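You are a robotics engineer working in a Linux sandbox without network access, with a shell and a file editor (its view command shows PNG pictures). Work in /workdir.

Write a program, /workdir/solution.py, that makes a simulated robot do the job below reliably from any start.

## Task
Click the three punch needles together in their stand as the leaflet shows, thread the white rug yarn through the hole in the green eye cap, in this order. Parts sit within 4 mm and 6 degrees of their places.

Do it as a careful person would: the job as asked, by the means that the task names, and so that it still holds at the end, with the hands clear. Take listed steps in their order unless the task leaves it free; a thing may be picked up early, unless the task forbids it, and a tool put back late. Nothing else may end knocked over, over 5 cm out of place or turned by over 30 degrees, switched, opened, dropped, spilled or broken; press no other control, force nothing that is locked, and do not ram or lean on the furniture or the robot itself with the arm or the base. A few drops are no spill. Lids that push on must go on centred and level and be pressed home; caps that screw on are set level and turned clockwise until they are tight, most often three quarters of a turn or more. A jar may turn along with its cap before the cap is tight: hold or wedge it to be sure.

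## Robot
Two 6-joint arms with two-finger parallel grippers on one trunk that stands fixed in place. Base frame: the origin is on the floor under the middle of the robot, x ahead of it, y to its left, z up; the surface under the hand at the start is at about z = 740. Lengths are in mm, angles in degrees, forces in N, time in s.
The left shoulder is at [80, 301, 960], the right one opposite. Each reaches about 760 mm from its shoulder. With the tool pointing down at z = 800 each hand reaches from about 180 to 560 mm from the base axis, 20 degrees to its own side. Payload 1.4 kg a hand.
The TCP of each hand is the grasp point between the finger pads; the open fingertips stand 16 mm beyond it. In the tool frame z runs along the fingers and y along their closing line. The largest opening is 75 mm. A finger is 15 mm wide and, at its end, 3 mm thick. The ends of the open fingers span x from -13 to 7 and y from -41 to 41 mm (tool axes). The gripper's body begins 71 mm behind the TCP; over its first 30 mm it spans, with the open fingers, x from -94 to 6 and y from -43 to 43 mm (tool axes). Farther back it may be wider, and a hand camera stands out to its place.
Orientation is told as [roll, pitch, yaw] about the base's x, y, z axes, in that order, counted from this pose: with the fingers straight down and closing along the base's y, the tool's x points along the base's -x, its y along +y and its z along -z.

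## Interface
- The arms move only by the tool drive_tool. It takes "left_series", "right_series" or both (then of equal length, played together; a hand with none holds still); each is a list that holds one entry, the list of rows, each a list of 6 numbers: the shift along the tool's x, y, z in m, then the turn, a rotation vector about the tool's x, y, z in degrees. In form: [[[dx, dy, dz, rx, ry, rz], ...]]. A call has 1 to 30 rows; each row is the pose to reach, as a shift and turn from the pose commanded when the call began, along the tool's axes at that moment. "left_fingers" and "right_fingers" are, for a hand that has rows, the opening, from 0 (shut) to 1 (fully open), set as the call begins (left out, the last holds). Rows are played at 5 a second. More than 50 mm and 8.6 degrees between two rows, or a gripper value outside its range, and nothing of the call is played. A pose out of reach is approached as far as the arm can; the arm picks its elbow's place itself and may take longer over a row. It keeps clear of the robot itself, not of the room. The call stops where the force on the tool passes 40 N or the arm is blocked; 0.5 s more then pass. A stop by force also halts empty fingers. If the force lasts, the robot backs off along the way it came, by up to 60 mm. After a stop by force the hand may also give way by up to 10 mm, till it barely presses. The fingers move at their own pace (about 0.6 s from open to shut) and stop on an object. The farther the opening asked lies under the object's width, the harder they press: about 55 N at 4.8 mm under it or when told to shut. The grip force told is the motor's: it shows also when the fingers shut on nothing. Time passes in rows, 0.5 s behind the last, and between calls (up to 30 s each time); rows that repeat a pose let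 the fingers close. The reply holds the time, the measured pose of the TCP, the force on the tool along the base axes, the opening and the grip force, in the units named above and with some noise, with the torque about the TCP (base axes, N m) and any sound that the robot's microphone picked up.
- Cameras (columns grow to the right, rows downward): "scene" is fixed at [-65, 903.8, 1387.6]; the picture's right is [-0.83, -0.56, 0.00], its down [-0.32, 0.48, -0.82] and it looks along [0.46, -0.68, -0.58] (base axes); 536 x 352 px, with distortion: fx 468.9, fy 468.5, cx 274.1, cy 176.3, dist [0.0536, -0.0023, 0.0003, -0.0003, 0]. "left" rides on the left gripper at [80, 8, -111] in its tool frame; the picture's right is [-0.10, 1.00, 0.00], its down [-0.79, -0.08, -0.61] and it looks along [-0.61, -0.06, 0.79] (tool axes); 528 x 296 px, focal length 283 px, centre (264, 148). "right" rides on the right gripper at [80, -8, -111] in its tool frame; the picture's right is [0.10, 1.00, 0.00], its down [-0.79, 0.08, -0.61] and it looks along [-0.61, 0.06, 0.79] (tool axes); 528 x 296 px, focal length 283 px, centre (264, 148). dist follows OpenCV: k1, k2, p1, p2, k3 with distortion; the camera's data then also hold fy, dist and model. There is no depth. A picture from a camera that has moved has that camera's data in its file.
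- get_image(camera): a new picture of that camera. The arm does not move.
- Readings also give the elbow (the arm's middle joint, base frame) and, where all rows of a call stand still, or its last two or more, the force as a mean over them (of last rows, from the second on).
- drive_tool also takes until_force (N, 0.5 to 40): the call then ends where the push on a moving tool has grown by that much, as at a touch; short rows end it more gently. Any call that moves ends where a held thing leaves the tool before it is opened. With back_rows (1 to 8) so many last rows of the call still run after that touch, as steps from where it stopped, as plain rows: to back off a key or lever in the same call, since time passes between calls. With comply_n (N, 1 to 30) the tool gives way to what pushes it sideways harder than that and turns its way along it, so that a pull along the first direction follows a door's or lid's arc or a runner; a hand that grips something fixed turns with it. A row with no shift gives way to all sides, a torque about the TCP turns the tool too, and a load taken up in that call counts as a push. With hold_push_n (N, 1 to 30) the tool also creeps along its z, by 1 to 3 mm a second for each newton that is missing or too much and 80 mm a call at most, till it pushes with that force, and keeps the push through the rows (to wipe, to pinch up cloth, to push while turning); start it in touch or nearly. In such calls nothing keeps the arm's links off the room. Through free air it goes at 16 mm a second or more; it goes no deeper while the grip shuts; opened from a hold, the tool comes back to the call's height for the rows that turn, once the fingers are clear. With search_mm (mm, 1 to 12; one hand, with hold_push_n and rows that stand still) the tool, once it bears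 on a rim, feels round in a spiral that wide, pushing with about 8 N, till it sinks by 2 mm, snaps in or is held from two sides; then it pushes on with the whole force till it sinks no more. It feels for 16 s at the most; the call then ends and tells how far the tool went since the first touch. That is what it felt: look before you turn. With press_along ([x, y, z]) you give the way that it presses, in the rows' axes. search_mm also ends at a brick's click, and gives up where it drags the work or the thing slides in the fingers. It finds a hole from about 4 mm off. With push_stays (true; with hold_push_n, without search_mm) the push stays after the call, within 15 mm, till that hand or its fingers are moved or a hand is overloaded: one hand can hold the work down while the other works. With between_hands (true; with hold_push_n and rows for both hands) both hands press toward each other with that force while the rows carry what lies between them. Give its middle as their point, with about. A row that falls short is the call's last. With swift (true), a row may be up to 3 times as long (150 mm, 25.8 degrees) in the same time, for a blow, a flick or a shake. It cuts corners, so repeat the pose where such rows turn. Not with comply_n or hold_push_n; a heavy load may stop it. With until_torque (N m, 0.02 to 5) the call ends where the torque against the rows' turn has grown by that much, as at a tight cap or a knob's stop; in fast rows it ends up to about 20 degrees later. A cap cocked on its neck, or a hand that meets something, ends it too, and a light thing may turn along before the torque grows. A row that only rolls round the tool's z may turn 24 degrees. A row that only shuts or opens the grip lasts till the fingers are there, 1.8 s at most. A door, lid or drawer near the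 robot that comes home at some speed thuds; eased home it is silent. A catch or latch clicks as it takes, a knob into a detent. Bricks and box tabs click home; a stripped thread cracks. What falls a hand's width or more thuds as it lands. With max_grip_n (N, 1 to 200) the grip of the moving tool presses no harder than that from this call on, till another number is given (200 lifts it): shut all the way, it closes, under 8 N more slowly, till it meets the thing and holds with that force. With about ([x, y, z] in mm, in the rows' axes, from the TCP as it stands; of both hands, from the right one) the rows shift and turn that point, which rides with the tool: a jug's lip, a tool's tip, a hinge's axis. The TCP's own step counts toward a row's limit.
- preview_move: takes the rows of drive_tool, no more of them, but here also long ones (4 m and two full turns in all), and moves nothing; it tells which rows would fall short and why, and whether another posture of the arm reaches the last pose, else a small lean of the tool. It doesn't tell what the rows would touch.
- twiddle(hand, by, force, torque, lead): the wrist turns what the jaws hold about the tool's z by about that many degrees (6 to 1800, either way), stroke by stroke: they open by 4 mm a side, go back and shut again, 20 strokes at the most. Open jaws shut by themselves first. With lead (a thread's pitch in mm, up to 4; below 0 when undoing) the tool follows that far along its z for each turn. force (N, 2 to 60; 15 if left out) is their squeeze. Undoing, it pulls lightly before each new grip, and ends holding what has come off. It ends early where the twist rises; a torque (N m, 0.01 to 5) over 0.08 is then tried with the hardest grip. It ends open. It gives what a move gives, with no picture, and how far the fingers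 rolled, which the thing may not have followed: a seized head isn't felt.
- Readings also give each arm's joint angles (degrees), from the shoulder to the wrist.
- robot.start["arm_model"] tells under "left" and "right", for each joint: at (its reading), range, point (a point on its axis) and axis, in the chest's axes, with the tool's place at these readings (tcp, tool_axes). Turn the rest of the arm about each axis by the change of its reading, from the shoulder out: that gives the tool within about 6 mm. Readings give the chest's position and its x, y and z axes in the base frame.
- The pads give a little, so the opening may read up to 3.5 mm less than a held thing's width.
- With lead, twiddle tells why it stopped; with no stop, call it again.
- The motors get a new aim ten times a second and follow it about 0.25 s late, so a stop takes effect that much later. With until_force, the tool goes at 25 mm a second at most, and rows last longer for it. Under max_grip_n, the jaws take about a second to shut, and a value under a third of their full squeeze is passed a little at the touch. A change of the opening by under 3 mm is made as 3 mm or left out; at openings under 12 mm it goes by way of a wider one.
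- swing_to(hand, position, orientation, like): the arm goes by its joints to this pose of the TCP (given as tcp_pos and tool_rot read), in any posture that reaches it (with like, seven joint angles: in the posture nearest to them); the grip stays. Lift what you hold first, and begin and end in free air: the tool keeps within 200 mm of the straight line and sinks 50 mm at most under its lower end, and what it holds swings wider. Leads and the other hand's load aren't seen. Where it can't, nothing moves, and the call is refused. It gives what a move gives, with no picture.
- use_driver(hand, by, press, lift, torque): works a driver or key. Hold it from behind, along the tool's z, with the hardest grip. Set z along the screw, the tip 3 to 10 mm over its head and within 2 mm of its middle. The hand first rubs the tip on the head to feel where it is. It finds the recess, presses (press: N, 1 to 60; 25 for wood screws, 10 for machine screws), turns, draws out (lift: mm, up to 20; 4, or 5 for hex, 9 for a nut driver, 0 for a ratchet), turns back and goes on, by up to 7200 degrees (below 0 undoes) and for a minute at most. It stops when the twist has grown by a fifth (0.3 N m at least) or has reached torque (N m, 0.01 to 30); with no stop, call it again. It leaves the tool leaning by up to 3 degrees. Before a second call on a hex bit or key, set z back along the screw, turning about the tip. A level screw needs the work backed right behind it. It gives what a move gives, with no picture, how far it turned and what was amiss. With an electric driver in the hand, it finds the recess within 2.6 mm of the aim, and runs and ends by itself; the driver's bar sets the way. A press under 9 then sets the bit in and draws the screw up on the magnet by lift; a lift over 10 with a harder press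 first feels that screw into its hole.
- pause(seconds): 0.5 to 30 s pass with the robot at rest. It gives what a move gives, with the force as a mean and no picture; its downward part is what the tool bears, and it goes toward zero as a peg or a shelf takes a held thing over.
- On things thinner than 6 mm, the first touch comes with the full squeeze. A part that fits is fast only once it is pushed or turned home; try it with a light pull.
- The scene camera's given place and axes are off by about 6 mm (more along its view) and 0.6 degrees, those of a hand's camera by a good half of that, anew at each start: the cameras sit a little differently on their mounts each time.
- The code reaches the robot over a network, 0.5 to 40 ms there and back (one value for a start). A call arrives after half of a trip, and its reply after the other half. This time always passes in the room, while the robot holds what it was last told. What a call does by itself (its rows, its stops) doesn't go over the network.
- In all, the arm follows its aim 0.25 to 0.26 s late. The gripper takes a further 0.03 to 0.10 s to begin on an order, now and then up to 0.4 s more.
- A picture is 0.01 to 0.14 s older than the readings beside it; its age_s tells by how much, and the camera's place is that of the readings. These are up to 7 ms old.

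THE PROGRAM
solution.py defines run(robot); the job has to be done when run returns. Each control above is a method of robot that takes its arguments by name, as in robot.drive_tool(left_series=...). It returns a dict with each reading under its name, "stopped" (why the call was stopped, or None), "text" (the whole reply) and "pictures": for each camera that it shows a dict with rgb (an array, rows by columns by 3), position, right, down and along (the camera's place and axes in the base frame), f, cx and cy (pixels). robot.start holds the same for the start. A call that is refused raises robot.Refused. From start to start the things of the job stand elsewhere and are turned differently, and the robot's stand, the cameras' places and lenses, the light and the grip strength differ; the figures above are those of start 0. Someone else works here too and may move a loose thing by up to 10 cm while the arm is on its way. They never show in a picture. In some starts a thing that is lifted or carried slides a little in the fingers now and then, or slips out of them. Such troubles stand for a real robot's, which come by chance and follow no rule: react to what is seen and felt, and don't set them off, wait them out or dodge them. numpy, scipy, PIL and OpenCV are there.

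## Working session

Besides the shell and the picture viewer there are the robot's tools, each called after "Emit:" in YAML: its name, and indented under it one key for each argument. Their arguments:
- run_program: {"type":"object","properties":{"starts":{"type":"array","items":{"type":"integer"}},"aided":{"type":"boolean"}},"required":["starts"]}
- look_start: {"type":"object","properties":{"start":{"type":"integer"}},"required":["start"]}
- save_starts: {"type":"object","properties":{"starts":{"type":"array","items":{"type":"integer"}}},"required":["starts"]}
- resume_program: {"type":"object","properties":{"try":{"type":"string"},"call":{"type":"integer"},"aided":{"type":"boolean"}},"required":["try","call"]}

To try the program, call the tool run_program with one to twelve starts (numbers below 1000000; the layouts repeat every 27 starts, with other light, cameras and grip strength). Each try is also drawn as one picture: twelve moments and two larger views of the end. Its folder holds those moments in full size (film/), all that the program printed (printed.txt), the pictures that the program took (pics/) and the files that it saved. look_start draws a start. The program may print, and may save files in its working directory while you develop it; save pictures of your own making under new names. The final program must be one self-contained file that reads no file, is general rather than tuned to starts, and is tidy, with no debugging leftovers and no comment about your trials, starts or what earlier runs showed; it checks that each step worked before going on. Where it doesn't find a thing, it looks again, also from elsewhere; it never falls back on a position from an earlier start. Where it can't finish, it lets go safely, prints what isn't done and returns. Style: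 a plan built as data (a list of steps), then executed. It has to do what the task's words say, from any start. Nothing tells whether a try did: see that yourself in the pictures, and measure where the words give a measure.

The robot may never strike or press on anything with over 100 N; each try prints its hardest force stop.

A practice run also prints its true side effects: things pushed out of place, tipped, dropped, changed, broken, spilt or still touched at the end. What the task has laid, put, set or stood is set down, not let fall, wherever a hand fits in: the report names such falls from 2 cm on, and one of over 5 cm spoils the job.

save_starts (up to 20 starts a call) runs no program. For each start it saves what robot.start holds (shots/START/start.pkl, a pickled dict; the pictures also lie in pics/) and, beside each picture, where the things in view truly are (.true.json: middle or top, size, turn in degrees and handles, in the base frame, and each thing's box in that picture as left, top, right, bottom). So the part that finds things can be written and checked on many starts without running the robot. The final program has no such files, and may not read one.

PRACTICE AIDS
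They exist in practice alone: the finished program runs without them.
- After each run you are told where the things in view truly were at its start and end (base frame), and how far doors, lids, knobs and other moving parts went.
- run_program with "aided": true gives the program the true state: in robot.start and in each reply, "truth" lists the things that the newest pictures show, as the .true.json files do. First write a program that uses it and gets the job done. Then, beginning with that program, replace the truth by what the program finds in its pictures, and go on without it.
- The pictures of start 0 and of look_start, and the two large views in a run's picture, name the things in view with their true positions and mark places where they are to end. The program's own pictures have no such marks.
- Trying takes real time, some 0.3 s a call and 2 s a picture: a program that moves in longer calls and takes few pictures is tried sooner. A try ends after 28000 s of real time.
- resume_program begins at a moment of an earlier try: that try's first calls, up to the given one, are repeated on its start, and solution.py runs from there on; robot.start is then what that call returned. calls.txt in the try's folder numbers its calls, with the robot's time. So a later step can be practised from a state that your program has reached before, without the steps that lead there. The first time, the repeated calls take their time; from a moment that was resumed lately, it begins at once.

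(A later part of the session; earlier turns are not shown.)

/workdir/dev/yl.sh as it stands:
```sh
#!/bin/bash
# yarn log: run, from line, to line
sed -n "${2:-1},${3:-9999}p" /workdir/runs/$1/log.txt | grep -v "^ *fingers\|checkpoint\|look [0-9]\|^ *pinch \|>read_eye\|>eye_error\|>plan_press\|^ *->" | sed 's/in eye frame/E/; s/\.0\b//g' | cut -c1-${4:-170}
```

```bash
cd /workdir && cat src/p6* && cat src/pd*
```

```text
# ---------------------------------------------------------------- moving an arm

DEAD_BAND = np.array([0.25, 0.85, 0.48, 0.46, 0.39, 0.39])  # degrees by which friction holds a joint off its aim
PLAY = np.array([0.19, 0.06, 0.02, 0.04, 0.08, 0.08])  # degrees of slack behind the motor
SCATTER = np.array([0.12, 0.2, 0.15, 0.18, 0.12, 0.12])  # degrees by which a short step of a joint misses
STRICT, LAX = np.array([1, 1, 0.6, 0.7, 0.7, 0.5]), np.array([1, 1, 1, 0.18, 0.18, 0.18])  # weights on shift and turn
STIFFNESS = np.radians([75.0, 75, 75, 15, 11, 11])  # N m for each degree
FULL_GAP = 75.0


class Trouble(Exception):
    """A step did not work out."""


class Arm:
    """Drives one arm along true paths, making up for the friction and slack of its joints."""

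    def __init__(self, robot, hand, belief):
        self.robot, self.hand, self.belief = robot, hand, belief
        self.slack, self.snaps, self.bumps, self.grip = np.zeros(6), 0, [], None
        self.read(robot.start)
        self.aim = self.motor.copy()
        self.opening = self.gap

    def read(self, reply):
        def reading(name):
            return reply[f"{self.hand}_{name}"]

        self.told = pose(told_rotation(reading("tool_rot")), reading("tcp_pos"))
        self.motor = np.delete(reading("joint angles"), 2)
        self.sharpen(self.told)
        self.gap = reading("finger_gap")
        self.force = np.array(reply.get(f"{self.hand}_mean force") or reading("ft_force"))
        self.torque = np.array(reading("ft_torque"))
        self.text = reply["text"]
        self.snaps += "snap" in str(reply.get("heard"))

    def sharpen(self, told):
        """A told pose gives the joint angles more finely than their own readings."""
        exact = solve_joints(self.hand, told)
        if np.all(np.abs(exact - self.motor) < 0.6):
            self.motor = exact

    @property
    def q(self):
        return self.motor - self.slack

    @property
    def tool(self):
        return self.belief.tool(self.hand, self.q)

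    def joints_for(self, T, near=None):
        """Joint angles that put the true tool at poses T; NaN where there are none."""
        q = np.broadcast_to(self.q if near is None else near, T.shape[:-2] + (6,))
        for _ in range(4):
            found = solve_joints(self.hand, T @ inverse(self.belief.tool(self.hand, q)) @ forward(self.hand, q))
            q = np.where(np.isnan(found), q, found)
        return found

    def send(self, aims, **options):
        """Play joint aims as rows, with more between those that lie too far apart."""
        aims = np.vstack([self.aim, aims])
        steps = offset_of(forward(self.hand, aims[:-1]), forward(self.hand, aims[1:]))
        counts = 1 + np.maximum(norm(steps[:, :3]) / 44, norm(steps[:, 3:]) / 7.6).astype(int)
        aims = np.vstack([np.linspace(a, b, count + 1)[1:] for a, b, count in zip(aims, aims[1:], counts)])
        for rows in np.split(aims, range(30, len(aims), 30)):
            before = self.motor
            moves = offset_of(forward(self.hand, self.aim), forward(self.hand, rows)) * [1e-3, 1e-3, 1e-3, 1, 1, 1]
            reply = self.robot.drive_tool(**{f"{self.hand}_series": [moves.tolist()]}, **options)
            self.read(reply)
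            self.slack = np.clip(self.slack + self.motor - before, -PLAY, PLAY)
            self.belief.travel(self.hand, np.abs(self.motor - before).sum())
            self.aim = rows[-1].copy()
            if reply["stopped"] or "out of reach" in self.text:
                self.aim = self.motor.copy()
                self.bumps.append(self.tool)
                raise Trouble(f"the {self.hand} arm stopped short")

    def follow(self, path, free=True, **options):
        """Take the joints through a path, a row for each of its points; free says that it ends in free air."""
        for begin in range(0, len(path), 29):
            lead = np.clip(self.aim - self.q, -DEAD_BAND - PLAY, DEAD_BAND + PLAY)
            turning, run, aims = self.q, np.zeros(6), []
            for q in path[begin:begin + 29]:
                step = np.where(np.abs(q - turning) > 0.03, q - turning, 0)
                lead = np.where(step != 0, np.sign(step) * (DEAD_BAND + PLAY), lead)
                run = np.where(step * run < 0, step, run + step)
                turning = turning + step
                aims.append(turning + lead)
            self.send(np.array(aims + aims[-1:]), **options)
            self.slack = np.where(np.abs(run) > 0.6, np.sign(run) * PLAY, self.slack)
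            if begin + 29 >= len(path):
                self.come_to_rest()
            if free and norm(self.force) < 8:
                off = self.motor + (np.abs(run) > 0.6) * np.sign(run) * DEAD_BAND - self.aim
                usual = np.where(np.abs(run) > 0.6, 0.3, DEAD_BAND + 0.3)
                self.aim += off - np.clip(off, -usual, usual)

    def paced(self, path, pace):
        """Rows along a finely divided joint path, easing in and out; pace is the longest step in mm."""
        tools = forward(self.hand, path)
        steps = offset_of(tools[:-1], tools[1:])
        effort = np.max([norm(steps[:, :3]) / pace, norm(steps[:, 3:]) / min(5.8, 0.4 * pace),
                         np.abs(np.diff(path, axis=0)).max(-1) / 8], 0)
        done = np.concatenate([[0], np.cumsum(effort + 1e-9)])
        count = int(done[-1] + 1.5) + 1
        speed = np.minimum(1, np.minimum(np.arange(count) + 0.8, np.arange(count)[::-1] + 0.8) / 2)
        marks = np.cumsum(speed) / speed.sum() * done[-1]
        return np.column_stack([np.interp(marks, done, angles) for angles in path.T])

    def swing(self, stations, pace=32.0):
        """Go by the joints through the given postures."""
        rows, last = [], self.q
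        for q in stations:
            rows.append(self.paced(np.linspace(last, q, 24), pace))
            last = q
        self.follow(np.vstack(rows))

    def slide(self, *goals, pace=12.0, **options):
        """Take the tool along straight lines through true poses."""
        rows, last = [], self.tool
        for goal in goals:
            path = self.joints_for(blend(last, goal, np.linspace(0, 1, 16)))
            if not joint_room(path[1:]).min() > -1.5:
                raise Trouble(f"the {self.hand} arm cannot reach along that line")
            rows.append(self.paced(path, pace))
            last = goal
        self.follow(np.vstack(rows), **options)

    def miss(self, goal, point):
        """The shift of a point of the tool and the turn, in base axes, that are still missing to a true pose."""
        return np.concatenate([carry(goal, point) - carry(self.tool, point), turn_of(rot(goal) @ rot(self.tool).T)])

    def rates(self, point):
        """Shift of a point of the tool (mm) and turn (degrees) in base axes for a degree of each joint."""
        J = jacobian(self.hand, self.q)
        lever = spin(rot(self.tool), point)
        return np.vstack([np.radians(1000 * J[:3] + np.cross(J[3:].T, lever).T), J[3:]])

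    def creep(self, goal, point=(0, 0, 0), weights=STRICT, rows=1):
        """One short step toward a true pose, by as few joints as will do, since each one that moves adds scatter."""
        J, miss = self.rates(point) * weights[:, None], self.miss(goal, point) * weights
        used = np.array(list(itertools.product((0, 1), repeat=6)))
        steps = np.linalg.pinv(J * used[:, None]) @ miss * used
        step = steps[np.argmin(norm(steps @ J.T - miss) ** 2 + used @ (SCATTER * norm(J.T)) ** 2)]
        way, lead = np.sign(step), self.aim - self.motor
        lead = np.where(way * lead > 0.6 * DEAD_BAND, lead, way * DEAD_BAND)
        taut = np.where(step != 0, self.q + way * PLAY + lead, self.aim)
        if step.any():
            self.send(np.linspace(taut + step, taut, rows)[::-1])

    def settle(self, goal, point=(0, 0, 0), within=0.6, weights=STRICT, give=0.0):
        """Creep on until a point of the tool is where a true pose has it; each try is content with a little less.

        Where the tool bears on something, the pose rises by up to give.
        """
        for allowed in within + 0.07 * np.arange(16):
            if norm(self.miss(goal, point) * weights * [1, 1, 1, 0.6, 0.6, 0.6]) < allowed:
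                break
            if give > 0 and self.force[2] > 6:
                goal, give = shifted(goal, 1.2 * UP), give - 1.2
            self.creep(goal, point, weights)
            if norm(self.force) > 12 and norm(self.miss(goal, point)[:3]) > 2.5:
                self.bumps.append(self.tool)
                raise Trouble(f"something is in the way of the {self.hand} hand")

    def lean(self, force, goal, point):
        """One step toward pressing straight down with a force at a point of the tool, which keeps the goal's attitude."""
        J = self.rates(point)
        torque = np.degrees(J[:3].T @ np.clip(self.force - force * UP, -5, 5)) / 1000
        upright = np.linalg.solve(J, self.miss(goal, point) * [0.3, 0.3, 0, 0.5, 0.5, 0.5])
        aims = np.linspace(self.aim, self.aim + 0.7 * torque / STIFFNESS + upright, 4)
        self.send(aims[[1, 2, 3, 3, 3, 3]])

    def hold_still(self, rows=3, **options):
        self.send(np.tile(self.aim, (rows, 1)), **options)

    def come_to_rest(self):
        """A stretched arm goes on swaying after a move."""
        for _ in range(4 if self.q[2] < 48 else 0):
            before = self.motor
            self.hold_still(2)
            if np.abs(self.motor - before).max() < 0.4:
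                break

    def set_fingers(self, opening):
        if opening != self.opening or abs(self.gap - opening) > 3:
            self.opening = opening
            self.hold_still(1, **{f"{self.hand}_fingers": float(np.clip(opening / FULL_GAP, 0, 1))})
# ---------------------------------------------------------------- the plan


@dataclass
class Step:
    words: str
    action: callable
    subject: str = None  # when this is undone, so is the step
    arguments: tuple = ()
    stage: str = ""  # within a stage, the steps on one subject need not wait for those on another
    vital: bool = True  # the later steps cannot do without it
    tries: int = 6
    failures: int = 0
    done: bool = False


def finish(cell):
    for hand in HANDS:
        cell.park(hand)


def make_plan(cell):
    """The leaflet's steps, each for the three needles, the hardest to get at first; then the yarn."""
    def remoteness(colour):
        return carry(cell.place("stand"), [*HOLES[colour], 0])[0] + 40 * (colour == "blue")

    def squaring(name, subject, stage=""):
        return Step(f"turn the eye of the {name} across the stand", square_eye, subject, (name,), stage, vital=False, tries=2)

    plan, colours = [Step("find the stand", find_stand, "stand")], sorted(COLOURS, key=remoteness, reverse=True)
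    for kind in KINDS:
        if kind == "handle":
            loose = [(f"{colours[k]} handle", colours[:k]) for k in (1, 2)] + [(f"{colour} cap", colours) for colour in colours]
            plan += [Step(f"lay the {name} handy", make_handy, None, (name, before), vital=False, tries=2) for name, before in loose]
        for name in (f"{colour} {kind}" for colour in colours):
            plan.append(Step(f"put the {name} in its place", set_in_place, name, (name,), kind))
            if kind != "point":
                plan.append(Step(f"click the {name} home", click, name, (name,), kind, vital=False, tries=4))
            if kind == "cap":
                plan.append(squaring(name, name, kind))
    return plan + [Step("take the end of the yarn", take_yarn, "yarn"),
                   Step("push the yarn into the green eye", feed_yarn, "yarn"),
                   Step("draw the yarn through the green eye", draw_yarn, "yarn"),
                   *(squaring(f"{colour} cap", "yarn") for colour in COLOURS),
                   Step("see that the yarn stays in the green eye", check_yarn, "yarn"),
                   Step("take the hands away", finish)]


def put_aside(cell, name):
    """Lay a held part down wherever it can be taken again, as flat and as low as its hold allows."""
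    hand = cell.parent(name)
    check_hold(cell, name)
    flat, scores = relay_places(cell, name, seat_table(cell, name))
    for tilt, height in ((0, 0), (0, 5), (0, 12), (35, 0), (45, 0), (60, 0)):
        places = flat @ nudge([0, 0, 0, -tilt, 0, 0])
        places = shifted(places, np.maximum(TABLE - PARTS[name].lowest(places), height)[:, None] * UP)
        score, place = plan_laying(cell, hand, name, cell.belief.relative(name), 0, places, scores)
        if score > 0:
            return lay_down(cell, name, place)
    raise Trouble(f"there is no place to lay the {name}")


def back_off(cell, hand):
    """Lift a hand out from among the things; an empty one close to the other arm goes the way that parts them most."""
    arm, other = cell.arms[hand], cell.arm_shapes(OTHER[hand])
    ways = np.array([HOVER * UP, HOVER / 3 * UP])
    if cell.is_empty(hand) and clearance(*cell.arm_balls(hand, arm.q, cell.hand_balls(hand)), other).min() < 40:
        ways = unit(cell.rng.normal(size=(150, 3)) + 0.5 * UP) * HOVER
        q = arm.joints_for(shifted(arm.tool, np.array([0.15, 0.5, 1])[:, None, None] * ways))
        ways = ways[np.argsort(-np.nan_to_num(cell.room(hand, q, cell.obstacles(hand), reach=60).sum(0), nan=-999))]
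    elif pos(arm.tool)[2] > STAND_TOP + 150:
        return
    for way in ways[joint_room(arm.joints_for(shifted(arm.tool, ways))) > 0][:1]:
        arm.slide(shifted(arm.tool, way), pace=8)


def clear_hand(cell, hand):
    """Leave a hand empty and out of the way, with what it held laid down."""
    arm = cell.arms[hand]
    if cell.is_empty(hand):
        if np.abs(arm.q - PARK).max() < 3:
            return
        if arm.opening == 0 and arm.gap > 2:
            arm.set_fingers(arm.gap + 16)
    elif cell.yarn_hand == hand:
        if cell.threaded is not None:
            return leave_yarn(cell, hand)
        if norm(carry(arm.tool, cell.held) - pos(eye_of(cell))).min() < 10:
            arm.slide(arm.tool @ at(*(cell.held[0] - cell.held[-1])), pace=5)
    back_off(cell, hand)
    for name in cell.held_by(hand):
        put_aside(cell, name)
    if cell.yarn_hand == hand:
        lay_yarn(cell)
    cell.park(hand)


def recover(cell):
    """Clear both hands, trying again where that goes wrong itself."""
    for hand in sorted(HANDS, key=cell.is_empty, reverse=True) * 3:
        try:
            clear_hand(cell, hand)
        except (Trouble, cell.robot.Refused) as trouble:
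            print(f"While clearing the {hand} hand: {trouble}")


def next_step(plan):
    """The first step that is not done; one that has failed twice lets the others of its stage go first."""
    waiting = [step for step in plan if not step.done and (step.vital or step.failures < step.tries)]
    ready = [step for k, step in enumerate(waiting) if k == 0 or step.stage and step.stage == waiting[0].stage
             and all(earlier.subject != step.subject for earlier in waiting[:k])]
    return min(ready, key=lambda step: step.failures // 2, default=None)


def execute(cell, plan):
    """Do the steps, until none is left or a vital one keeps failing; tells whether none is left."""
    while step := next_step(plan):
        if step.failures >= step.tries:
            return False
        try:
            if step.failures and step.action is set_in_place:
                check_support(cell, step.subject)
            step.action(cell, *step.arguments)
            step.done = True
        except (Trouble, cell.robot.Refused) as trouble:
            print(f"Could not {step.words}: {trouble}")
            step.failures += 1
            recover(cell)
            undone = ["yarn", *(name for name in PARTS if not cell.is_seated(name))] + ["stand"] * (cell.stand_misses > 0)
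            for other in plan:
                other.done &= other.subject not in undone
    return True


def run(robot):
    cell = Cell(robot)
    plan = [Step("look the table over", survey)]
    if execute(cell, plan):
        plan += make_plan(cell)
        execute(cell, plan)
    for step in plan:
        if not step.done:
            print(f"Not done: {step.words}")
```

```bash
cd /workdir && cat src/pb*
```

```text
# ---------------------------------------------------------------- finding the yarn

YARN_LEVEL = TABLE + 1.5
YARN_STEP = 2.0  # between the points of a run that is traced in space
LONGEST_RUN = 70.0
UNDECIDED = 0.28
YARN_LENGTH = 700.0  # from the skein to the free end
LOOSE_YARN = Box(at(500, 100, TABLE), np.array([900, 1400, 44]))  # its loops may stand up from the table


def strands(picture, width):
    """For each pixel, from 0 to 1, how much it looks like the middle of a pale line about so many pixels wide.

    Such a line may be lighter or darker than its ground. Two more channels hold its doubled angle.
    """
    rgb, reach, angles, contrasts = picture.rgb, int(1.6 * width + 2), np.arange(0, 180, 22.5), []
    shades = np.dstack([rgb.mean(-1), 1.3 * (rgb[..., 0] - rgb[..., 2]), 1.3 * (rgb[..., 1] - rgb[..., ::2].mean(-1))])
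    grid = np.stack(np.meshgrid(*[np.arange(-reach, reach + 1.0)] * 2), -1)
    for angle in angles:
        offsets = [grid @ about(2, angle)[:2, :2] - [0, side * (0.75 * width + 1)] for side in (-1, 0, 1)]
        kernels = [np.exp(-norm(offset / [0.85 * width + 0.7, 0.23 * width + 0.35]) ** 2) for offset in offsets]
        left, middle, right = (cv2.filter2D(shades, -1, kernel / kernel.sum()) for kernel in kernels)
        step, rise = right - left, middle - left
        between = np.clip(np.sum(rise * step, -1) / (np.sum(step**2, -1) + 1), 0, 1)
        contrasts.append(np.maximum(norm(rise - between[..., None] * step) - 0.07 * norm(step), 0))
    soft, contrasts = cv2.GaussianBlur(rgb, (0, 0), 0.2 * width), np.stack(contrasts, -1)
    bright = soft.max(-1)
    pale = np.clip((0.33 - (bright - soft.min(-1)) / (bright + 25)) / 0.14, 0, 1) * np.clip(bright / 40 - 1.7, 0, 1)
    line = contrasts.max(-1) * pale / (0.3 * bright + 90)
    crest = line / (cv2.dilate(line, np.ones((3, 3)), iterations=max(round(width / 3), 1)) + 0.005)
    channels = np.dstack([np.ones_like(line), unit(contrasts**2 @ heading(2 * angles)[:, :2])])
    return (channels * (np.clip(4.5 * line - 0.12, 0, 1) * crest)[..., None]).astype(np.float32)


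def follow_strand(value, start, direction, step, most=YARN_LENGTH, before=()):
    """Points along a line on the table, as far as value(points) shows it or until it joins itself or the points before it."""
    path, turns = [start], np.arange(-44.0, 45, 4)
    while len(path) * step < most:
        ways = heading(direction + turns)
        values = value(path[-1] + ways[:, None] * step * np.array([0.7, 1.2, 1.8, 2.5])[:, None])
        k = np.argmax(values.mean(-1) * (1 - (turns / 90) ** 2))
        if values[k].max() < 0.22:
            break
        path.append(path[-1] + step * ways[k])
        direction += turns[k]
        if len(path) > 12 and norm(np.array(path[-8:])[:, None] - [*before, *path[:-12]]).min(-1).max() < 0.8 * step:
            del path[-8:]
            break
    path = np.array(path)
    return path[:1 + max([0, *np.flatnonzero(value(path) > 0.22)])]


def strand_through(value, seed, step, origin):
    """The whole line that passes through a point; the half that sets out toward an origin is traced first."""
    directions = bearing(origin - seed) + np.arange(-90, 90, 10)
    probes = seed + heading(directions)[:, None] * step * np.linspace(-3, 3, 9)[:, None]
    direction = directions[value(probes).mean(-1).argmax()]
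    first = follow_strand(value, seed, direction, step)[:0:-1]
    return np.vstack([first, follow_strand(value, seed, direction + 180, step, before=first)])


def point_along(line, distance):
    lengths = np.concatenate([[0], np.cumsum(norm(np.diff(line, axis=0)))])
    return np.stack([np.interp(distance, lengths, column) for column in line.T], -1)


def length_of(line):
    return norm(np.diff(line, axis=0)).sum()


def plain_evidence(picture, spot):
    """A function that tells from 0 to 1 how well a picture shows yarn at points near a spot on the table."""
    image = strands(picture, 3 * picture.f[0] / norm(picture.local(spot)))
    return lambda points: lookup(image, picture.project(points))[..., 0] * picture.shows(points)


def realign(picture, line, distance):
    """A line on the table, shifted onto the yarn that a close picture shows round a distance along it."""
    shifts = np.array(list(itertools.product(range(-12, 13), range(-12, 13), [0])))
    stretch = point_along(line, distance + np.arange(-24, 25, 2.0))
    fits = plain_evidence(picture, stretch[12])(stretch + shifts[:, None]).mean(-1)
    return line + shifts[np.argmax(fits / (1 + norm(shifts) / 30) - 0.1 * shifts.any(-1))]


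@dataclass
class End:
    """A line of yarn on the table that may begin at its free end."""
    line: np.ndarray
    bare: float  # the share of open table round its beginning
    close: bool  # that has been seen from close by
    merit: float


class YarnMap:
    """What pictures show of the yarn on the table."""

    def __init__(self, cell, pictures=()):
        self.skein = cell.furniture["skein"][0].place
        self.sums = np.zeros(PLAN.shape[:2] + (4,), np.float32)  # of yarn, wood and closeness, and of their weights
        for picture in pictures:
            self.add(cell, picture)

    def solids(self, cell):
        skein = Rod(carry(self.skein, [-32, 0, 0]), carry(self.skein, [32, 0, 0]), 33)
        return [*map(cell.shape, cell.known()), skein, *cell.furniture["point block"], *cell.furniture["leaflet"]]

    def add(self, cell, picture, spot=None):
        """Take a picture in; a close one of a spot replaces what the others have shown round there."""
        width = 2.5 if spot is None else 3 * picture.f[0] / norm(picture.local(spot))
        line = cv2.dilate(strands(picture, width)[..., 0], np.ones((2 * int(width / 4) + 1,) * 2))
        layers = np.dstack([line, 1 - paleness(picture), np.full_like(line, spot is not None), np.ones_like(line)])
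        layers, weight = in_plan(picture, layers, YARN_LEVEL, self.solids(cell))
        if spot is not None:
            layers[norm(PLAN - spot[:2]) > 70, 2] = 0
            self.sums *= 1 - weight[..., None]
        self.sums += weight[..., None] ** 2 * layers

    def spots(self, least):
        """Where it shows yarn at least so well, the nearest to the skein first."""
        spots = plan_points(YARN_LEVEL)[self.layers()[..., 0] > least]
        return spots[np.argsort(norm(spots - pos(self.skein)))]

    def layers(self):
        """Yarn, wood and closeness; what has not been seen counts as half wood."""
        layers = (self.sums[..., :3] + np.float32([0, 0.001, 0])) / (self.sums[..., 3:] + 0.002)
        layers[..., 0] *= np.pad(ndimage.uniform_filter(layers[..., 1], 9)[1:-1, 1:-1] > 0.35, 1)
        layers[norm(PLAN - pos(self.skein)[:2]) > YARN_LENGTH, 0] = 0
        return layers

    def ends(self, cell):
        """Both ends of every line, the likeliest free end first."""
        layers, seeds, lines, ends = self.layers(), self.spots(0.45), [], []

        def shown(points):
            return lookup(layers, (points[..., :2] - PLAN_CORNER) / PLAN_STEP)

        while len(seeds):
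            found = strand_through(lambda points: shown(points)[..., 0], seeds[0], 3.0, pos(self.skein))
            seeds = seeds[1:][norm(seeds[1:, None] - found).min(-1) > 6]
            lines += [found, found[::-1]] * (len(found) > 11)
        for line in lines:
            fan = line[0] + heading(bearing(line[0] - line[3]) + np.arange(-60, 61, 10)) * np.arange(7.0, 24, 2)[:, None, None]
            yarn, wood, close = np.moveaxis(shown(fan), -1, 0)
            bare = np.mean(wood * (clearance(fan, 0, self.solids(cell) + cell.furniture["skein"]) > 3))
            bare *= cell.yarn_fold is None or norm(line[0] - cell.yarn_fold) > 20
            merit = bare**2 * (1 - 0.8 * yarn[:5].max()) * np.sqrt(np.sum(shown(line)[:200, 0] ** 2))
            ends.append(End(line, bare, close[:4].min() > 0.6, merit))
        return sorted(ends, key=lambda end: -end.merit)

    def outermost(self, cell):
        """The longest line, from where it is farthest from the skein."""
        line = max((end.line for end in self.ends(cell)), key=len, default=None)
        if line is None:
            raise Trouble("the yarn is not to be found")
        k = norm(line - pos(self.skein)).argmax()
        return max(line[k:], line[k::-1], key=len)


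def examine_ends(cell, line):
    """Look closely at the beginning of a line and then at other likely ends; gives the line of the first that lies free."""
    looked = []
    while line is not None and len(looked) < 6:
        looked.append(point_along(line, 10))
        cell.yarn_map.add(cell, cell.view(looked[-1], (0, 25)), looked[-1])
        ends = [end for end in cell.yarn_map.ends(cell) if end.bare > 0.3]
        ends = [end for end in ends if end.close and end.bare > 0.75 or not end.close and norm(looked - end.line[0]).min() > 25]
        line = ends[0].line if ends else None
        if ends and ends[0].close:
            return line
    return None


def find_yarn(cell):
    """Find the yarn's free end; tells whether that worked."""
    skein = pos(cell.furniture["skein"][0].place)
    near = pos(cell.place(EYED)) if cell.yarn is None else cell.yarn[0]
    between = norm(WORK_AREA - skein) + norm(WORK_AREA - near) < norm(skein - near) + 300
    cell.yarn = examine_ends(cell, cell.yarn)
    for points, count in ((WORK_AREA[between], 8), (WORK_AREA, 14)):
        if cell.yarn is None:
            cell.yarn_map = YarnMap(cell, search(cell, points, count))
            cell.yarn = examine_ends(cell, next((end.line for end in cell.yarn_map.ends(cell)), None))
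    return cell.yarn is not None


def sight_range(picture, shapes):
    """For every fourth pixel, how far it is to the first of some shapes."""
    rays = picture.ray(np.stack(np.meshgrid(*(np.arange(0, size + 4, 4) for size in picture.size)), -1))
    ranges = np.full(rays.shape[:-1], 40.0)
    for _ in range(24):
        ranges += np.maximum(clearance(pos(picture.place) + ranges[..., None] * rays, 0, shapes) - 1, 0)
    return ranges.astype(np.float32)


def yarn_evidence(cell, picture, spot):
    """A function that tells from 0 to 1 how well a picture shows yarn that runs through points near a spot along directions.

    Where they are hidden or lie before a pale ground, it is undecided.
    """
    scale, other = picture.f[0] / norm(picture.local(spot)), OTHER[picture.camera]
    pale = cv2.blur(paleness(picture) * np.clip((picture.rgb.min(-1) - 60) / 100, 0, 1), (5 * round(3 * scale) + 1,) * 2)
    image = np.dstack([strands(picture, 3 * scale), np.clip(pale - 0.4, 0, UNDECIDED)])
    shapes = arm_shapes(other, picture.postures[other], cell.belief.place(other, picture.postures), cell.arms[other].gap)
    ranges = sight_range(picture, shapes + [cell.shape(name) for name in cell.known() if name in PARTS])

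    def value(points, ways):
        pixels = picture.project(points)
        (line, cosine, sine, least), run = lookup(image, pixels).T, (picture.project(points + ways) - pixels) / scale
        doubled = heading(2 * bearing(run))
        line -= 0.6 * np.minimum(2 * norm(run), 1) * (line - doubled[:, 0] * cosine - doubled[:, 1] * sine)
        hidden = norm(points - pos(picture.place)) > lookup(ranges, pixels / 4) + 3
        return np.where(picture.shows(points), np.maximum(line, np.maximum(least, UNDECIDED * hidden)), UNDECIDED)

    return value


def agreement(cell, pictures, spot):
    """The evidence of several pictures together, in which one that denies the yarn weighs most."""
    evidence = [yarn_evidence(cell, picture, spot) for picture in pictures]
    return lambda points, ways: np.exp(np.mean([np.log(shown(points, ways) + 0.08) for shown in evidence], 0)) - 0.08


def cone(*rings):
    """Directions round z, for each ring (angle, count) so many at that angle, and their angles."""
    angles, turns = np.vstack([np.column_stack([np.full(count, angle), np.arange(count) * 360 / count]) for angle, count in rings]).T
    return (about(2, turns) @ about(0, angles))[..., 2], angles


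def trace_yarn(value, starts, penalties, way, spread, expected=0.0):
    """The likeliest run of the yarn from one of some starts to its tip, setting out within an angle of a direction.

    Up to its expected length, little evidence is enough.
    """
    bends, angles = cone((0, 1), (9, 6), (24, 6))
    ways, off = cone(*((angle, 1 + angle // 3) for angle in range(0, spread + 1, 15)))
    paths, ways = np.repeat(starts, len(ways), 0)[:, None], np.tile(spin(frame_along(way), ways), (len(starts), 1))
    totals = -(penalties[:, None] + (off / 70) ** 2).ravel()
    best, dips = (totals.max(), paths[totals.argmax()]), np.zeros(len(totals))
    parents, costs = np.arange(len(totals)), 0
    while len(parents) and (length := paths.shape[1] * YARN_STEP) <= (1.25 * expected or LONGEST_RUN):
        tips = paths[parents, -1] + YARN_STEP * ways
        gains = YARN_STEP * (value(tips, ways) - np.interp(length - expected, [-5, 1, 9], [0.17, 0.43, 0.43 + 0.15 * (expected > 0)])) - costs
        totals, dips = totals[parents] + gains, np.maximum(dips[parents] - gains, 0)
        order = np.argsort(-totals)[:4000]
        order = order[(dips[order] < 3) & (norm(paths[parents[order], :-4] - tips[order, None]) > 8).all(-1)]
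        keep = order[np.sort(np.unique(np.round(np.hstack([tips / 0.9, ways / 0.3])[order]), True, axis=0)[1])[:600]]
        paths, totals, dips = np.hstack([paths[parents[keep]], tips[keep, None]]), totals[keep], dips[keep]
        best = max([best, *zip(totals[:1], paths[:1])], key=lambda offer: offer[0])
        ways = np.einsum("nij,bj->nbi", frame_along(ways[keep]), bends).reshape(-1, 3)
        parents, costs = np.repeat(np.arange(len(keep)), len(bends)), np.tile((angles / 45) ** 2, len(keep))
    return best[1]


def patch(centre, way, reach):
    """Points of a disc square to a direction, and how far each is from its centre."""
    across = np.array(list(itertools.product(np.arange(-reach, reach + 0.1), np.arange(-reach, reach + 0.1), [0])))
    across = across[norm(across) <= reach]
    return centre + spin(frame_along(way), across), norm(across)


def watch(cell, spots, way, hands, pictures, count, keep_off=()):
    """Add pictures that show some spots along a direction from different sides, with nothing pale behind them."""
    pale, target, pictures = cell.furniture["leaflet"] + cell.furniture["skein"], spots.mean(0), list(pictures)
    screens = [cell.shape(name) for name in cell.known() if name in PARTS and name != EYED]
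    screens += [shape for hand in HANDS if hand not in hands for shape in cell.arm_shapes(hand)]

    def dark_ground(sights):
        behind = target + sights[..., None, :] * np.arange(0.0, 330, 10)[:, None]
        return np.clip(clearance(behind, 0, pale, 25).min(-1) / 25, 0.1, 1)

    def rate(sights):
        before = spots[:, None, None] - sights[:, None] * np.geomspace(3, 200, 20)[:, None]
        worth = dark_ground(sights) * (1 - (sights @ way) ** 2) ** 2
        worth *= np.clip(clearance(before, 0, screens, 3).min(-1) / 3, 0.03, 1).mean(0) ** 3
        taken = [unit(target - pos(picture.place)) for picture in pictures]
        for sight in taken:
            share = dark_ground(sight) / max(sum(map(dark_ground, taken)), 0.2)
            worth *= np.clip(np.abs(sights @ unit(np.cross(sight, way))), 0.1, 0.85) ** (2 * share)
        return worth

    for _ in range(count):
        pictures.append(cell.view(target, (0, 70), hands, rate, keep_off))
    return pictures
```

```bash
cd /workdir && cat dev/full.py; cat dev/y.sh; cat dev/trace.py | head -40
```

```text
def show_line(cell,pics,lines,tag,centre):
    ims=[]
    for p in pics:
        u=np.round(np.clip(p.project(centre),0,p.size)).astype(int);h=int(np.clip(55*p.f[0]/norm(p.local(centre)),30,130));s=270/(2*h)
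        im=cv2.copyMakeBorder(p.rgb.clip(0,255).astype(np.uint8)[...,::-1],300,300,300,300,0)
        im=cv2.resize(im[u[1]+300-h:u[1]+300+h,u[0]+300-h:u[0]+300+h],(270,270),interpolation=cv2.INTER_CUBIC)
        for P,c in zip(lines,((0,0,255),(255,0,0))):
            for v in p.project(P[::2]): cv2.circle(im,tuple(int(x) for x in np.round(np.clip((v-u+h+.5)*s-.5,-999,999))),1,c,-1)
        ims.append(im)
    SHOT[0]+=1;cv2.imwrite(f'y{SHOT[0]:03d}_{tag}.jpg',np.hstack(ims))
CELL=[None]
def yarn_truth(cell):
    t=truth_of(cell,'white rug yarn');c=truth_of(cell,'green cap')
    return '' if not(t and c) else f"capyaw {c['yaw']:.0f} tip {np.round(np.array(t['corners'][2])-c['centre'])}" if 'corners' in t else ''
def instrument():
    g=globals()
    trace_all([n for n in ['survey','locate','confirm_part','note_parts','read_eye','close_on','pick','lay_down','seat','check_place','make_handy','set_in_place','click','plan_press','square_eye','eye_error','find_yarn','hand_over','take_end','pinch_yarn','lay_yarn','take_yarn','feed_yarn','draw_yarn','leave_yarn','hanging_end','recover','put_aside','find_stand','check_yarn','check_support','shove','get_at','push_in'] if n in g])
    def after(name,fn):
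        old=g[name]
        def new(*a,**k):
            r=old(*a,**k);fn(r,*a);return r
        g[name]=new
    ind=lambda *a:log('  '*DEPTH[0],*a)
    def held(r,cell,pics,*a):
        L=carry(cell.arms[cell.yarn_hand].tool,r);show_line(cell,pics,[L],'held',L[len(L)//2])
        ind(f'held {SHOT[0]} {length_of(r):.0f}mm',r[[0,len(r)//2,-1]].round(1).tolist(),'in eye frame',carry(inverse(eye_of(cell)),L[[0,-1]]).round(1).tolist(),yarn_truth(cell))
    after('held_end',held)
    after('level_end',lambda r,cell,p:held(r,cell,[p]))
    after('plan_shove',lambda r,cell,hand,n,sh,push:ind('shove',hand,n,push.round(),round(r.score,2)));after('find_block',lambda r,cell:ind('block',(pos(cell.furniture['point block'][0].place)-cell.block_home).round(),truth_of(cell,'point block')))
    def through(r,cell,pics):
        show_line(cell,pics,r or [],'through',pos(eye_of(cell)))
        ind(f'through {SHOT[0]}',r and [(round(length_of(x)),carry(inverse(eye_of(cell)),x[-1]).round().tolist()) for x in r],yarn_truth(cell))
    after('through_eye',through)
    after('plan_feed',lambda r,cell,hand,held,*a:ind('feed',hand,round(r[0],2),None if r[1] is None else ('out' if r[1]@eye_of(cell)[:3,0]>0 else 'in',round(angle_between(r[2][:,2],-UP)))))
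    after('plan_take',lambda r,cell,hand,far,n=4000:n>2000 and ind('take',hand,round(r[0],2),carry(inverse(eye_of(cell))@r[1],YARN_PAD).round()))
    after('plan_pull',lambda r,cell,hand,w:ind('pull',hand,round(w),carry(inverse(eye_of(cell))@r,YARN_PAD).round()))
    after('plan_pinch',lambda r,*a:r.score>0 and ind('pinch',r.hand,r.out,r.side,r.angles.round(),round(r.score,2)))
    after('eye_error',lambda r,cell,n:ind('eye error',round(r,1)))
    after('best_direct',lambda r,*a:ind('direct',r.hand,r.pitch,r.roll,round(r.score,2)))
    after('find_yarn',lambda r,cell:r and ind('yarn end',cell.yarn[0].round(),'dir',round(bearing(cell.yarn[0]-point_along(cell.yarn,40))),'len',round(length_of(cell.yarn))))
    cal=g['calibrate']
    def calibrate(cell,pics):
        keep=[dict(p.__dict__,rgb=p.rgb.astype(np.float16),maps={}) for p in pics];pickle.dump(keep,open('survey.pkl','wb'));del keep
        cal(cell,pics);log('known',len(cell.known()),'missing',set(THINGS)-set(cell.known()),'furniture',list(cell.furniture),np.round(getattr(cell,'fits',0),2),'yarn',None if cell.yarn is None else (cell.yarn[0].round(),round(length_of(cell.yarn))))
    g['calibrate']=calibrate
    def stepped(fn):
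        def call(cell,*a):
            if cell.robot.n>CAP: raise RuntimeError('cap')
            checkpoint(cell,f'{cell.robot.n:04d}',[(s.words,s.done,s.failures) for s in PLANNED[0]]);return fn(cell,*a)
        return call
    for n in ('make_handy','set_in_place','click','square_eye','take_yarn','feed_yarn','draw_yarn','check_yarn'): g[n]=stepped(g[n])
    ex=g['execute']
    def execute(cell,plan): PLANNED[0]=plan;CELL[0]=cell;return ex(cell,plan)
    g['execute']=execute
CAP=1350;PLANNED=[[]];real_run=run
def print(*a):
    if not a[0].startswith('Not done'): log('PRINT',*a)
def resume_point(robot):
    import glob
    best=[]
    for d in RESUMES:
        times={int(l.split()[0]):float(l.split()[1]) for l in open(f'/workdir/runs/{d}/calls.txt') if l[0].isdigit()}
        best+=[(abs(times.get(int(f[-8:-4]),-99)-robot.start['time']),f) for f in glob.glob(f'/workdir/runs/{d}/ck_*.pkl')]
    log('resume',min(best));return min(best)[1]
def run(robot):
    import builtins
    robot=Recorder(robot);instrument();t=time.process_time();robot.last=robot.start
    try:
        if robot.start['time']>1:
            path=resume_point(robot);cell,done=restore(robot,path)
            old=not hasattr(cell,'clicked')
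            if old:
                first=pickle.load(open(path[:path.rindex('/')]+'/rec.pkl','rb'))[2]['pictures']
                cell.__dict__.update(held=None,threaded=None,pinch=None,yarn_hand=None,clicked={n for n in PARTS if cell.is_seated(n)},gains={h:white_balance(Picture(first[h],h).rgb) for h in HANDS})
            plan=[Step("look the table over",survey,done=True)]+make_plan(cell)
            if old:
                for s in plan: s.done=s.subject!='yarn' and s.action is not finish
            else:
                for s,(w,d,f) in zip(plan,done): s.done=d and w==s.words
            FIX(cell,plan);execute(cell,plan)
        else: real_run(robot)
    except Exception: log(traceback.format_exc());builtins.print(traceback.format_exc()[-300:])
    left=[s.words for s in PLANNED[0] if not s.done]
    msg=f'END calls {robot.n} cpu {time.process_time()-t:.0f} fails {sum(s.failures for s in PLANNED[0])} left {len(left)} {left[:1]}';log(msg);builtins.print(msg)
RESUMES=['035_start26','035_start20','035_start8','035_start16']
def FIX(cell,plan): pass
#!/bin/bash
n=$(grep -n ">take_yarn" /workdir/runs/$1/log.txt | head -1 | cut -d: -f1); /workdir/dev/yl.sh $1 $n 9999 ${2:-170} | sed 's/capyaw/cy/; s/ tip \[.*//' | sed -E 's/held ([0-9]+) ([0-9]+mm) \[\[[^]]*\], \[[^]]*\], (\[[^]]*\])\]/held \1 \2 \3/' | grep -v "^     feed\|>find_yarn\|TROUBLE\|>recover" | sed '/^Traceback/,$d'
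def truth_of(cell,name):
    for t in getattr(cell.robot,'last',{}).get('truth',[]) or []:
        if t['name']==tname(name): return t
import copy
LOOKS=[None]
def keep_look(cell,B,p,n):
    if LOOKS[0] is None: LOOKS[0]=open('looks.pkl','wb')
    q=copy.copy(p);q.rgb=p.rgb.astype(np.float16);q.maps={};q.found={}
    Pick(LOOKS[0]).dump((SHOT[0]+1,n,B,q,cell.furniture,{h:a.gap for h,a in cell.arms.items()},cell.robot.last.get('truth')));LOOKS[0].flush()
DEPTH=[0];FOCUS=['']
def traced(fn,show=True):
    def call(*a,**k):
        args=[x for x in a if isinstance(x,(str,Grasp,Pinch))];cell=a[0]
        if args and isinstance(args[0],str) and args[0] in THINGS: FOCUS[0]=args[0]
        log('  '*DEPTH[0]+f'>{fn.__name__}',*[f'{x.hand} p{x.pitch} r{x.roll:.0f} s{x.score:.2f} w{x.grip.width} o{x.grip.opening:.0f} d{x.grip.depth} k{x.grip.skew}' if isinstance(x,Grasp) else f'{x.hand} out{x.out:.0f} side{x.side} {x.angles.round()} s{x.score:.2f}' if isinstance(x,Pinch) else x for x in args],f'[call {cell.robot.n}]');DEPTH[0]+=1
        try: r=fn(*a,**k)
        except Trouble as e: log('  '*DEPTH[0]+'TROUBLE',e);raise
        finally: DEPTH[0]-=1
        if isinstance(r,Grasp): log('  '*DEPTH[0]+' ->',f'{r.hand} p{r.pitch} r{r.roll:.0f} s{r.score:.2f}')
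        return r
    return call
def trace_all(names):
    for n in names: globals()[n]=traced(globals()[n])
    look=Cell.look
    def new_look(cell,hand,*a,**k):
        n=FOCUS[0];before=cell.place(n) if n in cell.known() else None
        B=copy.deepcopy(cell.belief);p=look(cell,hand,*a,**k);keep_look(cell,B,p,n);shot(cell,p,n.replace(' ','_'));msg=''
        if before is not None:
            t=truth_of(cell,n);ts=truth_of(cell,'stand')
            if ts: GAUGE[0]=centre_of('stand',cell.place('stand'))-ts['centre']
            P=cell.place(n);s=p.found.get(n)
            msg=f"{n}: {'%d/%d'%(s.hits,s.looked) if s else '-'} moved {norm(pos(P)-pos(before)):.1f}"
            if t: msg+=f" err {np.round(centre_of(n,P)-GAUGE[0]-t['centre'],1)} tilt {angle_between(P[:3,2],UP):.0f}/{t['tilt']} yaw {t['yaw']:.0f} z {t['centre'][2]:.0f}"
        log('  '*DEPTH[0]+f'look {SHOT[0]} {hand[0]} found {len(p.found)} missed {p.missed}',msg);return p
    Cell.look=new_look
    lean=Arm.lean
    def new_lean(arm,force,goal,point):
        try: lean(arm,force,goal,point)
        finally: log('  '*DEPTH[0]+f'lean {force} f',arm.force.round(1),'is',(-arm.miss(goal,point)).round(1),'lead',(arm.aim-arm.motor).round(1),'snaps',arm.snaps)
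    Arm.lean=new_lean
```

```bash
cd /workdir && cat src/p7*
```

```text
# ---------------------------------------------------------------- the work place: arms, cameras and what is known

PARK = np.array([-55.0, -10, 110, 70, 90, 0])
UNSURVEYED = [Box(at(700, 200, TABLE), np.array([1100, 1600, 170])),
              Box(pose(about(1, -54), [740, 200, 873]), np.array([440, 800, 60])),
              Box(at(900, 200, 880), np.array([300, 800, 280]))]


class Cell:
    def __init__(self, robot):
        self.robot = robot
        first = {name: Picture(data, name) for name, data in robot.start["pictures"].items()}
        self.belief = Belief(first["scene"].told, {})
        self.arms = {hand: Arm(robot, hand, self.belief) for hand in HANDS}
        self.told_mounts = {hand: inverse(self.arms[hand].told) @ first[hand].told for hand in HANDS}
        self.belief.mounts.update(self.told_mounts)
        self.gains = {hand: white_balance(first[hand].rgb) for hand in HANDS}
        self.furniture = {"unsurveyed": UNSURVEYED}
        self.last_seen, self.span, self.border, self.stand_misses = {}, None, 0.0, 0
        self.clicked, self.block_home = set(), None
        self.yarn = self.yarn_map = None  # its line on the table from the free end on, and all that has been seen of it
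        self.yarn_fold = None  # where it was last let go: what looks like an end there is a fold
        self.yarn_hand = self.pinch = self.held = None  # who holds it, how, and the shape of the end before the fingers
        self.threaded = None  # the direction in which it passes through the eye
        self.rng = np.random.default_rng(0)

    @property
    def postures(self):
        return {hand: arm.q for hand, arm in self.arms.items()}

    def known(self):
        return [name for name in THINGS if name in self.belief.frames]

    def place(self, name):
        return self.belief.place(name, self.postures)

    def parent(self, name):
        return self.belief.frames[name][0]

    def held_by(self, hand):
        return [name for name in self.known() if self.parent(name) == hand]

    def is_empty(self, hand):
        return not self.held_by(hand) and self.yarn_hand != hand

    def is_seated(self, name):
        return name in self.known() and self.parent(name) in THINGS

    def borne_by(self, name):
        return [other for other in self.known() if self.parent(other) == name]

    def forget(self, name):
        """Give up a part's place, and the places of those on it."""
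        for other in self.borne_by(name):
            self.forget(other)
        self.last_seen[name] = pos(self.place(name))
        del self.belief.frames[name]

    def thing(self, name):
        """A thing with those of its features that the parts put together leave in sight."""
        thing = THINGS[name]
        if name == "stand":
            filled = [PARTS[point].colour for point in self.borne_by(name)]
            return replace(thing, drums=[drum for drum in thing.drums if not drum.bare or drum.colour not in filled])
        if self.parent(name) == "stand":
            stub = [Drum(thing.colour, 7, 17, 3, slants=(0, 36), bare=True)]
            return replace(thing, drums=[] if self.borne_by(name) else stub)
        return thing

    def shape(self, name):
        return THINGS[name].shape(self.place(name))

    def shapes(self, skip=()):
        """The things and the furniture, as obstacles."""
        things = [self.shape(name) for name in self.known() if name not in skip]
        return things + [shape for name, shapes in self.furniture.items() if name not in skip for shape in shapes]

    @contextmanager
    def supposing(self, shapes, name="supposed"):
        """For a while, count some more shapes as obstacles, or others for a piece of furniture."""
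        real, self.furniture = self.furniture, {**self.furniture, name: shapes}
        try:
            yield
        finally:
            self.furniture = real

    def boxes(self):
        return [self.shape("stand"), *self.furniture["point block"], *self.furniture["skein"]]

    def screens(self):
        """The furniture that can hide a part from a camera."""
        return self.furniture.get("point block", []) + self.furniture.get("leaflet", [])[:1]

    def arm_shapes(self, hand):
        arm = self.arms[hand]
        return arm_shapes(hand, arm.q, arm.tool, arm.gap)

    def parked_shapes(self, hand):
        return arm_shapes(hand, PARK, self.belief.tool(hand, PARK), FULL_GAP)

    def obstacles(self, hand):
        return self.shapes(self.held_by(hand)) + self.arm_shapes(OTHER[hand])

    def hand_balls(self, hand):
        """The gripper and what it holds."""
        balls = [gripper_balls(hand, self.arms[hand].gap)]
        balls += [part_balls(THINGS[name], self.belief.relative(name)) for name in self.held_by(hand)]
        return np.vstack(balls)

    def arm_balls(self, hand, q, balls):
        """Centres and radii of the balls of a hand and its arm."""
        links, radii = link_balls(hand, q)
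        return np.concatenate([carry(self.belief.tool(hand, q), balls[:, :3]), links], -2), np.append(balls[:, 3], radii)

    def rooms(self, hand, q, obstacles, balls, reach):
        """How far each ball of the hand and the arm stays from the table, the trunk and the obstacles."""
        points, radii = self.arm_balls(hand, q, balls)
        rooms = np.minimum(clearance(points, radii, obstacles, reach), points[..., 2] - radii - TABLE)
        rooms[..., -1] = np.minimum(rooms[..., -1], 2 * body_room(hand, q, balls) - 20)
        return rooms

    def room(self, hand, q, obstacles, balls=None, reach=40.0):
        return self.rooms(hand, q, obstacles, self.hand_balls(hand) if balls is None else balls, reach).min(-1)

    def route(self, hand, goal, margin=22.0):
        """Postures that lead an arm to goal by straight joint moves, or None."""
        arm, obstacles, balls = self.arms[hand], self.obstacles(hand), self.hand_balls(hand)
        ends = np.array([arm.q, goal])
        tight = self.room(hand, ends, obstacles, balls)

        def free(a, b):
            way = np.linspace(a, b, 4 + int(np.abs(a - b) @ [0.5, 0.5, 0.4, 0.25, 0.2, 0.1]))
            gone = np.abs(way[:, None] - ends) @ [1, 1, 0.8, 0.5, 0.4, 0.2]
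            needed = np.minimum(margin, (np.minimum(0.8 * tight, tight) - 0.5 + 0.7 * gone).min(-1))
            return np.all(self.room(hand, way, obstacles, balls, margin + 1) >= needed)

        if free(*ends):
            return [goal]
        tools = self.belief.tool(hand, ends)
        lifts = self.rng.uniform([-120, -60, 30], [30, 60, 220], (30, 1, 3))
        mixed = ends[0] + self.rng.uniform(-0.1, 1.1, (120, 6)) * (ends[1] - ends[0])
        extra = np.vstack([arm.joints_for(shifted(tools, lifts)).reshape(-1, 6),
                           mixed + self.rng.normal([0, -20, 0, 5, 0, 0], [8, 18, 20, 20, 12, 10], (120, 6))])
        extra = extra[joint_room(extra) > 2]
        nodes = np.vstack([ends, extra[self.room(hand, extra, obstacles, balls, margin + 6) > margin + 5]])
        costs, checked = norm((nodes[:, None] - nodes) * [1, 1, 1, 0.7, 0.6, 0.4]) + 8, set()
        for _ in range(150):
            previous = dijkstra(costs, indices=0, return_predecessors=True)[1]
            if previous[1] < 0:
                break
            chain = [1]
            while chain[0] != 0:
                chain.insert(0, previous[chain[0]])
            for a, b in zip(chain, chain[1:]):
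                if (a, b) not in checked and not free(nodes[a], nodes[b]):
                    costs[a, b] = costs[b, a] = 0
                    break
                checked.add((a, b))
            else:
                return list(nodes[chain[1:]])
        return None

    def go(self, hand, goal, pace=32.0):
        """Take an arm to a posture round everything that is known."""
        if not joint_room(goal) > -1.5:
            raise Trouble(f"the {hand} arm cannot reach there")
        if not self.get_to(hand, goal, pace):
            raise Trouble(f"no free way for the {hand} arm")

    def get_to(self, hand, goal, pace=32.0):
        """The same, but tells whether there was a way."""
        if np.abs(goal - self.arms[hand].q).max() < 0.5:
            return True
        if stations := self.route(hand, goal) or self.route(hand, goal, 10.0):
            self.arms[hand].swing(stations, pace)
        return bool(stations)

    def park(self, hand):
        if np.abs(self.arms[hand].q - PARK).max() > 3:
            self.go(hand, PARK)

    def snap(self, hand):
        picture = Picture(self.robot.get_image(camera=hand)["pictures"][hand], hand)
        self.arms[hand].sharpen(picture.told @ inverse(self.told_mounts[hand]))
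        picture.rgb *= self.gains[hand]
        picture.gap, picture.postures = self.arms[hand].gap, self.postures
        self.situate(picture)
        return picture

    def situate(self, picture):
        picture.place = self.belief.camera(picture)
        picture.screens = gripper_screens(self.belief.mounts[picture.camera], picture.gap)

    def viewpoints(self, hand, targets, distances, slants, count, obstacles, balls=None, margin=25.0):
        """Random free postures in which a hand's camera has a target in the clear upper middle of its view."""
        draw = self.rng.uniform
        slant = np.radians(draw(*slants, count))[:, None]
        ways = heading(draw(0, 360, count)) * np.sin(slant) - UP * np.cos(slant)
        aims = np.atleast_2d(targets)[self.rng.integers(len(np.atleast_2d(targets)), size=count)]
        cameras = pose(frame_along(ways) @ about(2, draw(0, 360, count)) @ about(0, -14),
                       aims - ways * np.exp(draw(*np.log(distances), count))[:, None])
        tools = cameras @ inverse(self.belief.mounts[hand])
        q = self.arms[hand].joints_for(tools[joint_room(solve_joints(hand, tools)) > 0][:4000])
        q = q[joint_room(q) > 6]
        q = q[self.room(hand, q, obstacles, balls, margin + 1) > margin]
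        return q, self.belief.tool(hand, q) @ self.belief.mounts[hand]

    def check_stand(self, misses=2):
        if self.stand_misses >= misses:
            raise Trouble("the stand is not where it was")

    def bring_camera(self, target, slants, hands, rate, keep_off=()):
        """Bring the camera of an empty hand close to a spot, with a free line of sight; gives that hand, or None.

        rate weighs the lines of sight. With both hands to choose from, the other one is parked.
        """
        offers = []
        for hand in hands:
            obstacles = self.shapes() + self.parked_shapes(OTHER[hand]) if len(hands) > 1 else self.obstacles(hand)
            balls = np.vstack([gripper_balls(hand, gap) for gap in (0, FULL_GAP)])
            q, cameras = self.viewpoints(hand, target, (130, 430), slants, 30000, obstacles, balls, 20.0)
            apart = clearance(*self.arm_balls(hand, q, balls), keep_off, 43).min(-1) > 42
            q, cameras = q[apart], cameras[apart]
            sights, distances = unit(target - pos(cameras)), norm(target - pos(cameras))
            lines = target - sights[:, None] * np.geomspace(35, 170, 12)[:, None]
            scores = np.clip(clearance(lines, 0, obstacles, 15).min(-1) / 12, 0.01, 1) * rate(sights) / distances
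            scores *= np.minimum(joint_room(q) / 14, 1) / (1 + norm(q - self.arms[hand].q) / 500)
            offers += [(scores[k], hand, q[k]) for k in np.argsort(-scores)[:4]]
        for _, hand, q in sorted(offers, key=lambda offer: -offer[0]):
            if len(hands) > 1:
                self.park(OTHER[hand])
            if self.get_to(hand, q):
                self.arms[hand].set_fingers(FULL_GAP)
                return hand
        return None

    def view(self, target, slants, hands=HANDS, rate=lambda sights: 1, keep_off=()):
        """Look at a spot from close by."""
        for angles in (slants, (0, 80)):
            if hand := self.bring_camera(target, angles, hands, rate, keep_off):
                return self.look(hand)
        raise Trouble("no camera can be brought near")

    def sight(self, picture, name, doubt, shapes, tipped=0):
        """Look for a thing's outline in a picture near where it is believed to be."""
        thing, guess = self.thing(name), self.belief.place(name, picture.postures) @ nudge([0, 0, 0, 0, tipped, 0])
        blur = 2.5 * math.sqrt(np.trace(doubt[:3, :3]) / 2) * picture.f[0] / norm(picture.local(pos(guess)))
        if blur > 6:
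            guess = rough_fit(picture, guess, thing.drums, min(1.2 * blur, 24))
        width = np.clip(2 + blur, 3, 6)
        floor = np.diag(np.square([0.7, 0.7, 0.7, 0.7, 0.7, 0.7]))
        place, (edges,) = fit_outline(lambda place, span: [thing.trace(picture, place, span, shapes)], guess,
                                      np.linalg.inv(3 * doubt + floor), (width, max(width / 2, 2.5), 2))
        return Sighting(edges, place)

    def sightings(self, picture, names=None):
        """What a picture confirms of the known things, and which it should show but does not."""
        known = self.known()
        places = {name: self.belief.place(name, picture.postures) for name in known}
        names = [name for name in names or known if self.thing(name).drums
                 and picture.shows(carry(places[name], THINGS[name].middles()), -15).any()
                 and norm(picture.local(pos(places[name]))) < 650]
        found, missed, other_hand = {}, [], OTHER[picture.camera]
        fixed = self.screens() + arm_shapes(
            other_hand, picture.postures[other_hand], self.belief.place(other_hand, picture.postures), self.arms[other_hand].gap)
        for name, doubt in self.belief.doubts(picture, names).items():
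            shapes = [THINGS[other].shape(places[other]) for other in known if other != name]
            tips = (0, -14, 14) if self.parent(name) in HANDS and doubt[4, 4] > 36 else (0,)
            sighting = max((self.sight(picture, name, doubt, shapes + fixed, tipped) for tipped in tips),
                           key=lambda seen: 3 * seen.hits - seen.looked)
            r = sighting.residuals(inverse(picture.place) @ places[name])
            surprise = r @ np.linalg.solve(sighting.root @ doubt @ sighting.root.T + np.eye(6), r)
            if sighting.hits >= max(10, 0.45 * sighting.looked) and surprise < 40:
                found[name] = sighting
            elif sighting.looked >= 20:
                missed.append(name)
        return found, missed

    def on_stand(self, names):
        return [name for name in names if name == "stand" or self.is_seated(name)]

    def follow_stand(self, picture):
        """Allow for a small shift of the stand, if a picture then shows much more of it and of what it bears."""
        firm = self.belief.cov.copy()
        self.belief.loosen("stand", (3.5, 3.5, 0, 0, 0, 2))
        found, missed = self.sightings(picture)
        if len(self.on_stand(found)) >= len(self.on_stand(picture.found)) + 2 > 2 * len(self.on_stand(missed)):
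            picture.found, picture.missed = found, missed
        else:
            self.belief.cov = firm

    def look(self, hand, new_hold=False):
        """Take a picture and learn from it; it keeps the names of what it found and missed.

        What the hand itself holds always looks the same to it, so that counts only once for each hold.
        """
        picture = self.snap(hand)
        self.study(picture, new_hold)
        return picture

    def study(self, picture, new_hold):
        picture.found, picture.missed = self.sightings(picture)
        if len(self.on_stand(picture.missed)) >= max(2, len(self.on_stand(picture.found))):
            self.follow_stand(picture)
        if news := {name: seen for name, seen in picture.found.items() if new_hold or self.parent(name) != picture.camera}:
            self.belief.absorb([(picture, news)], rounds=3)
        if self.on_stand(picture.found):
            self.stand_misses = 0
        elif "stand" in picture.missed:
            self.stand_misses += 1
```

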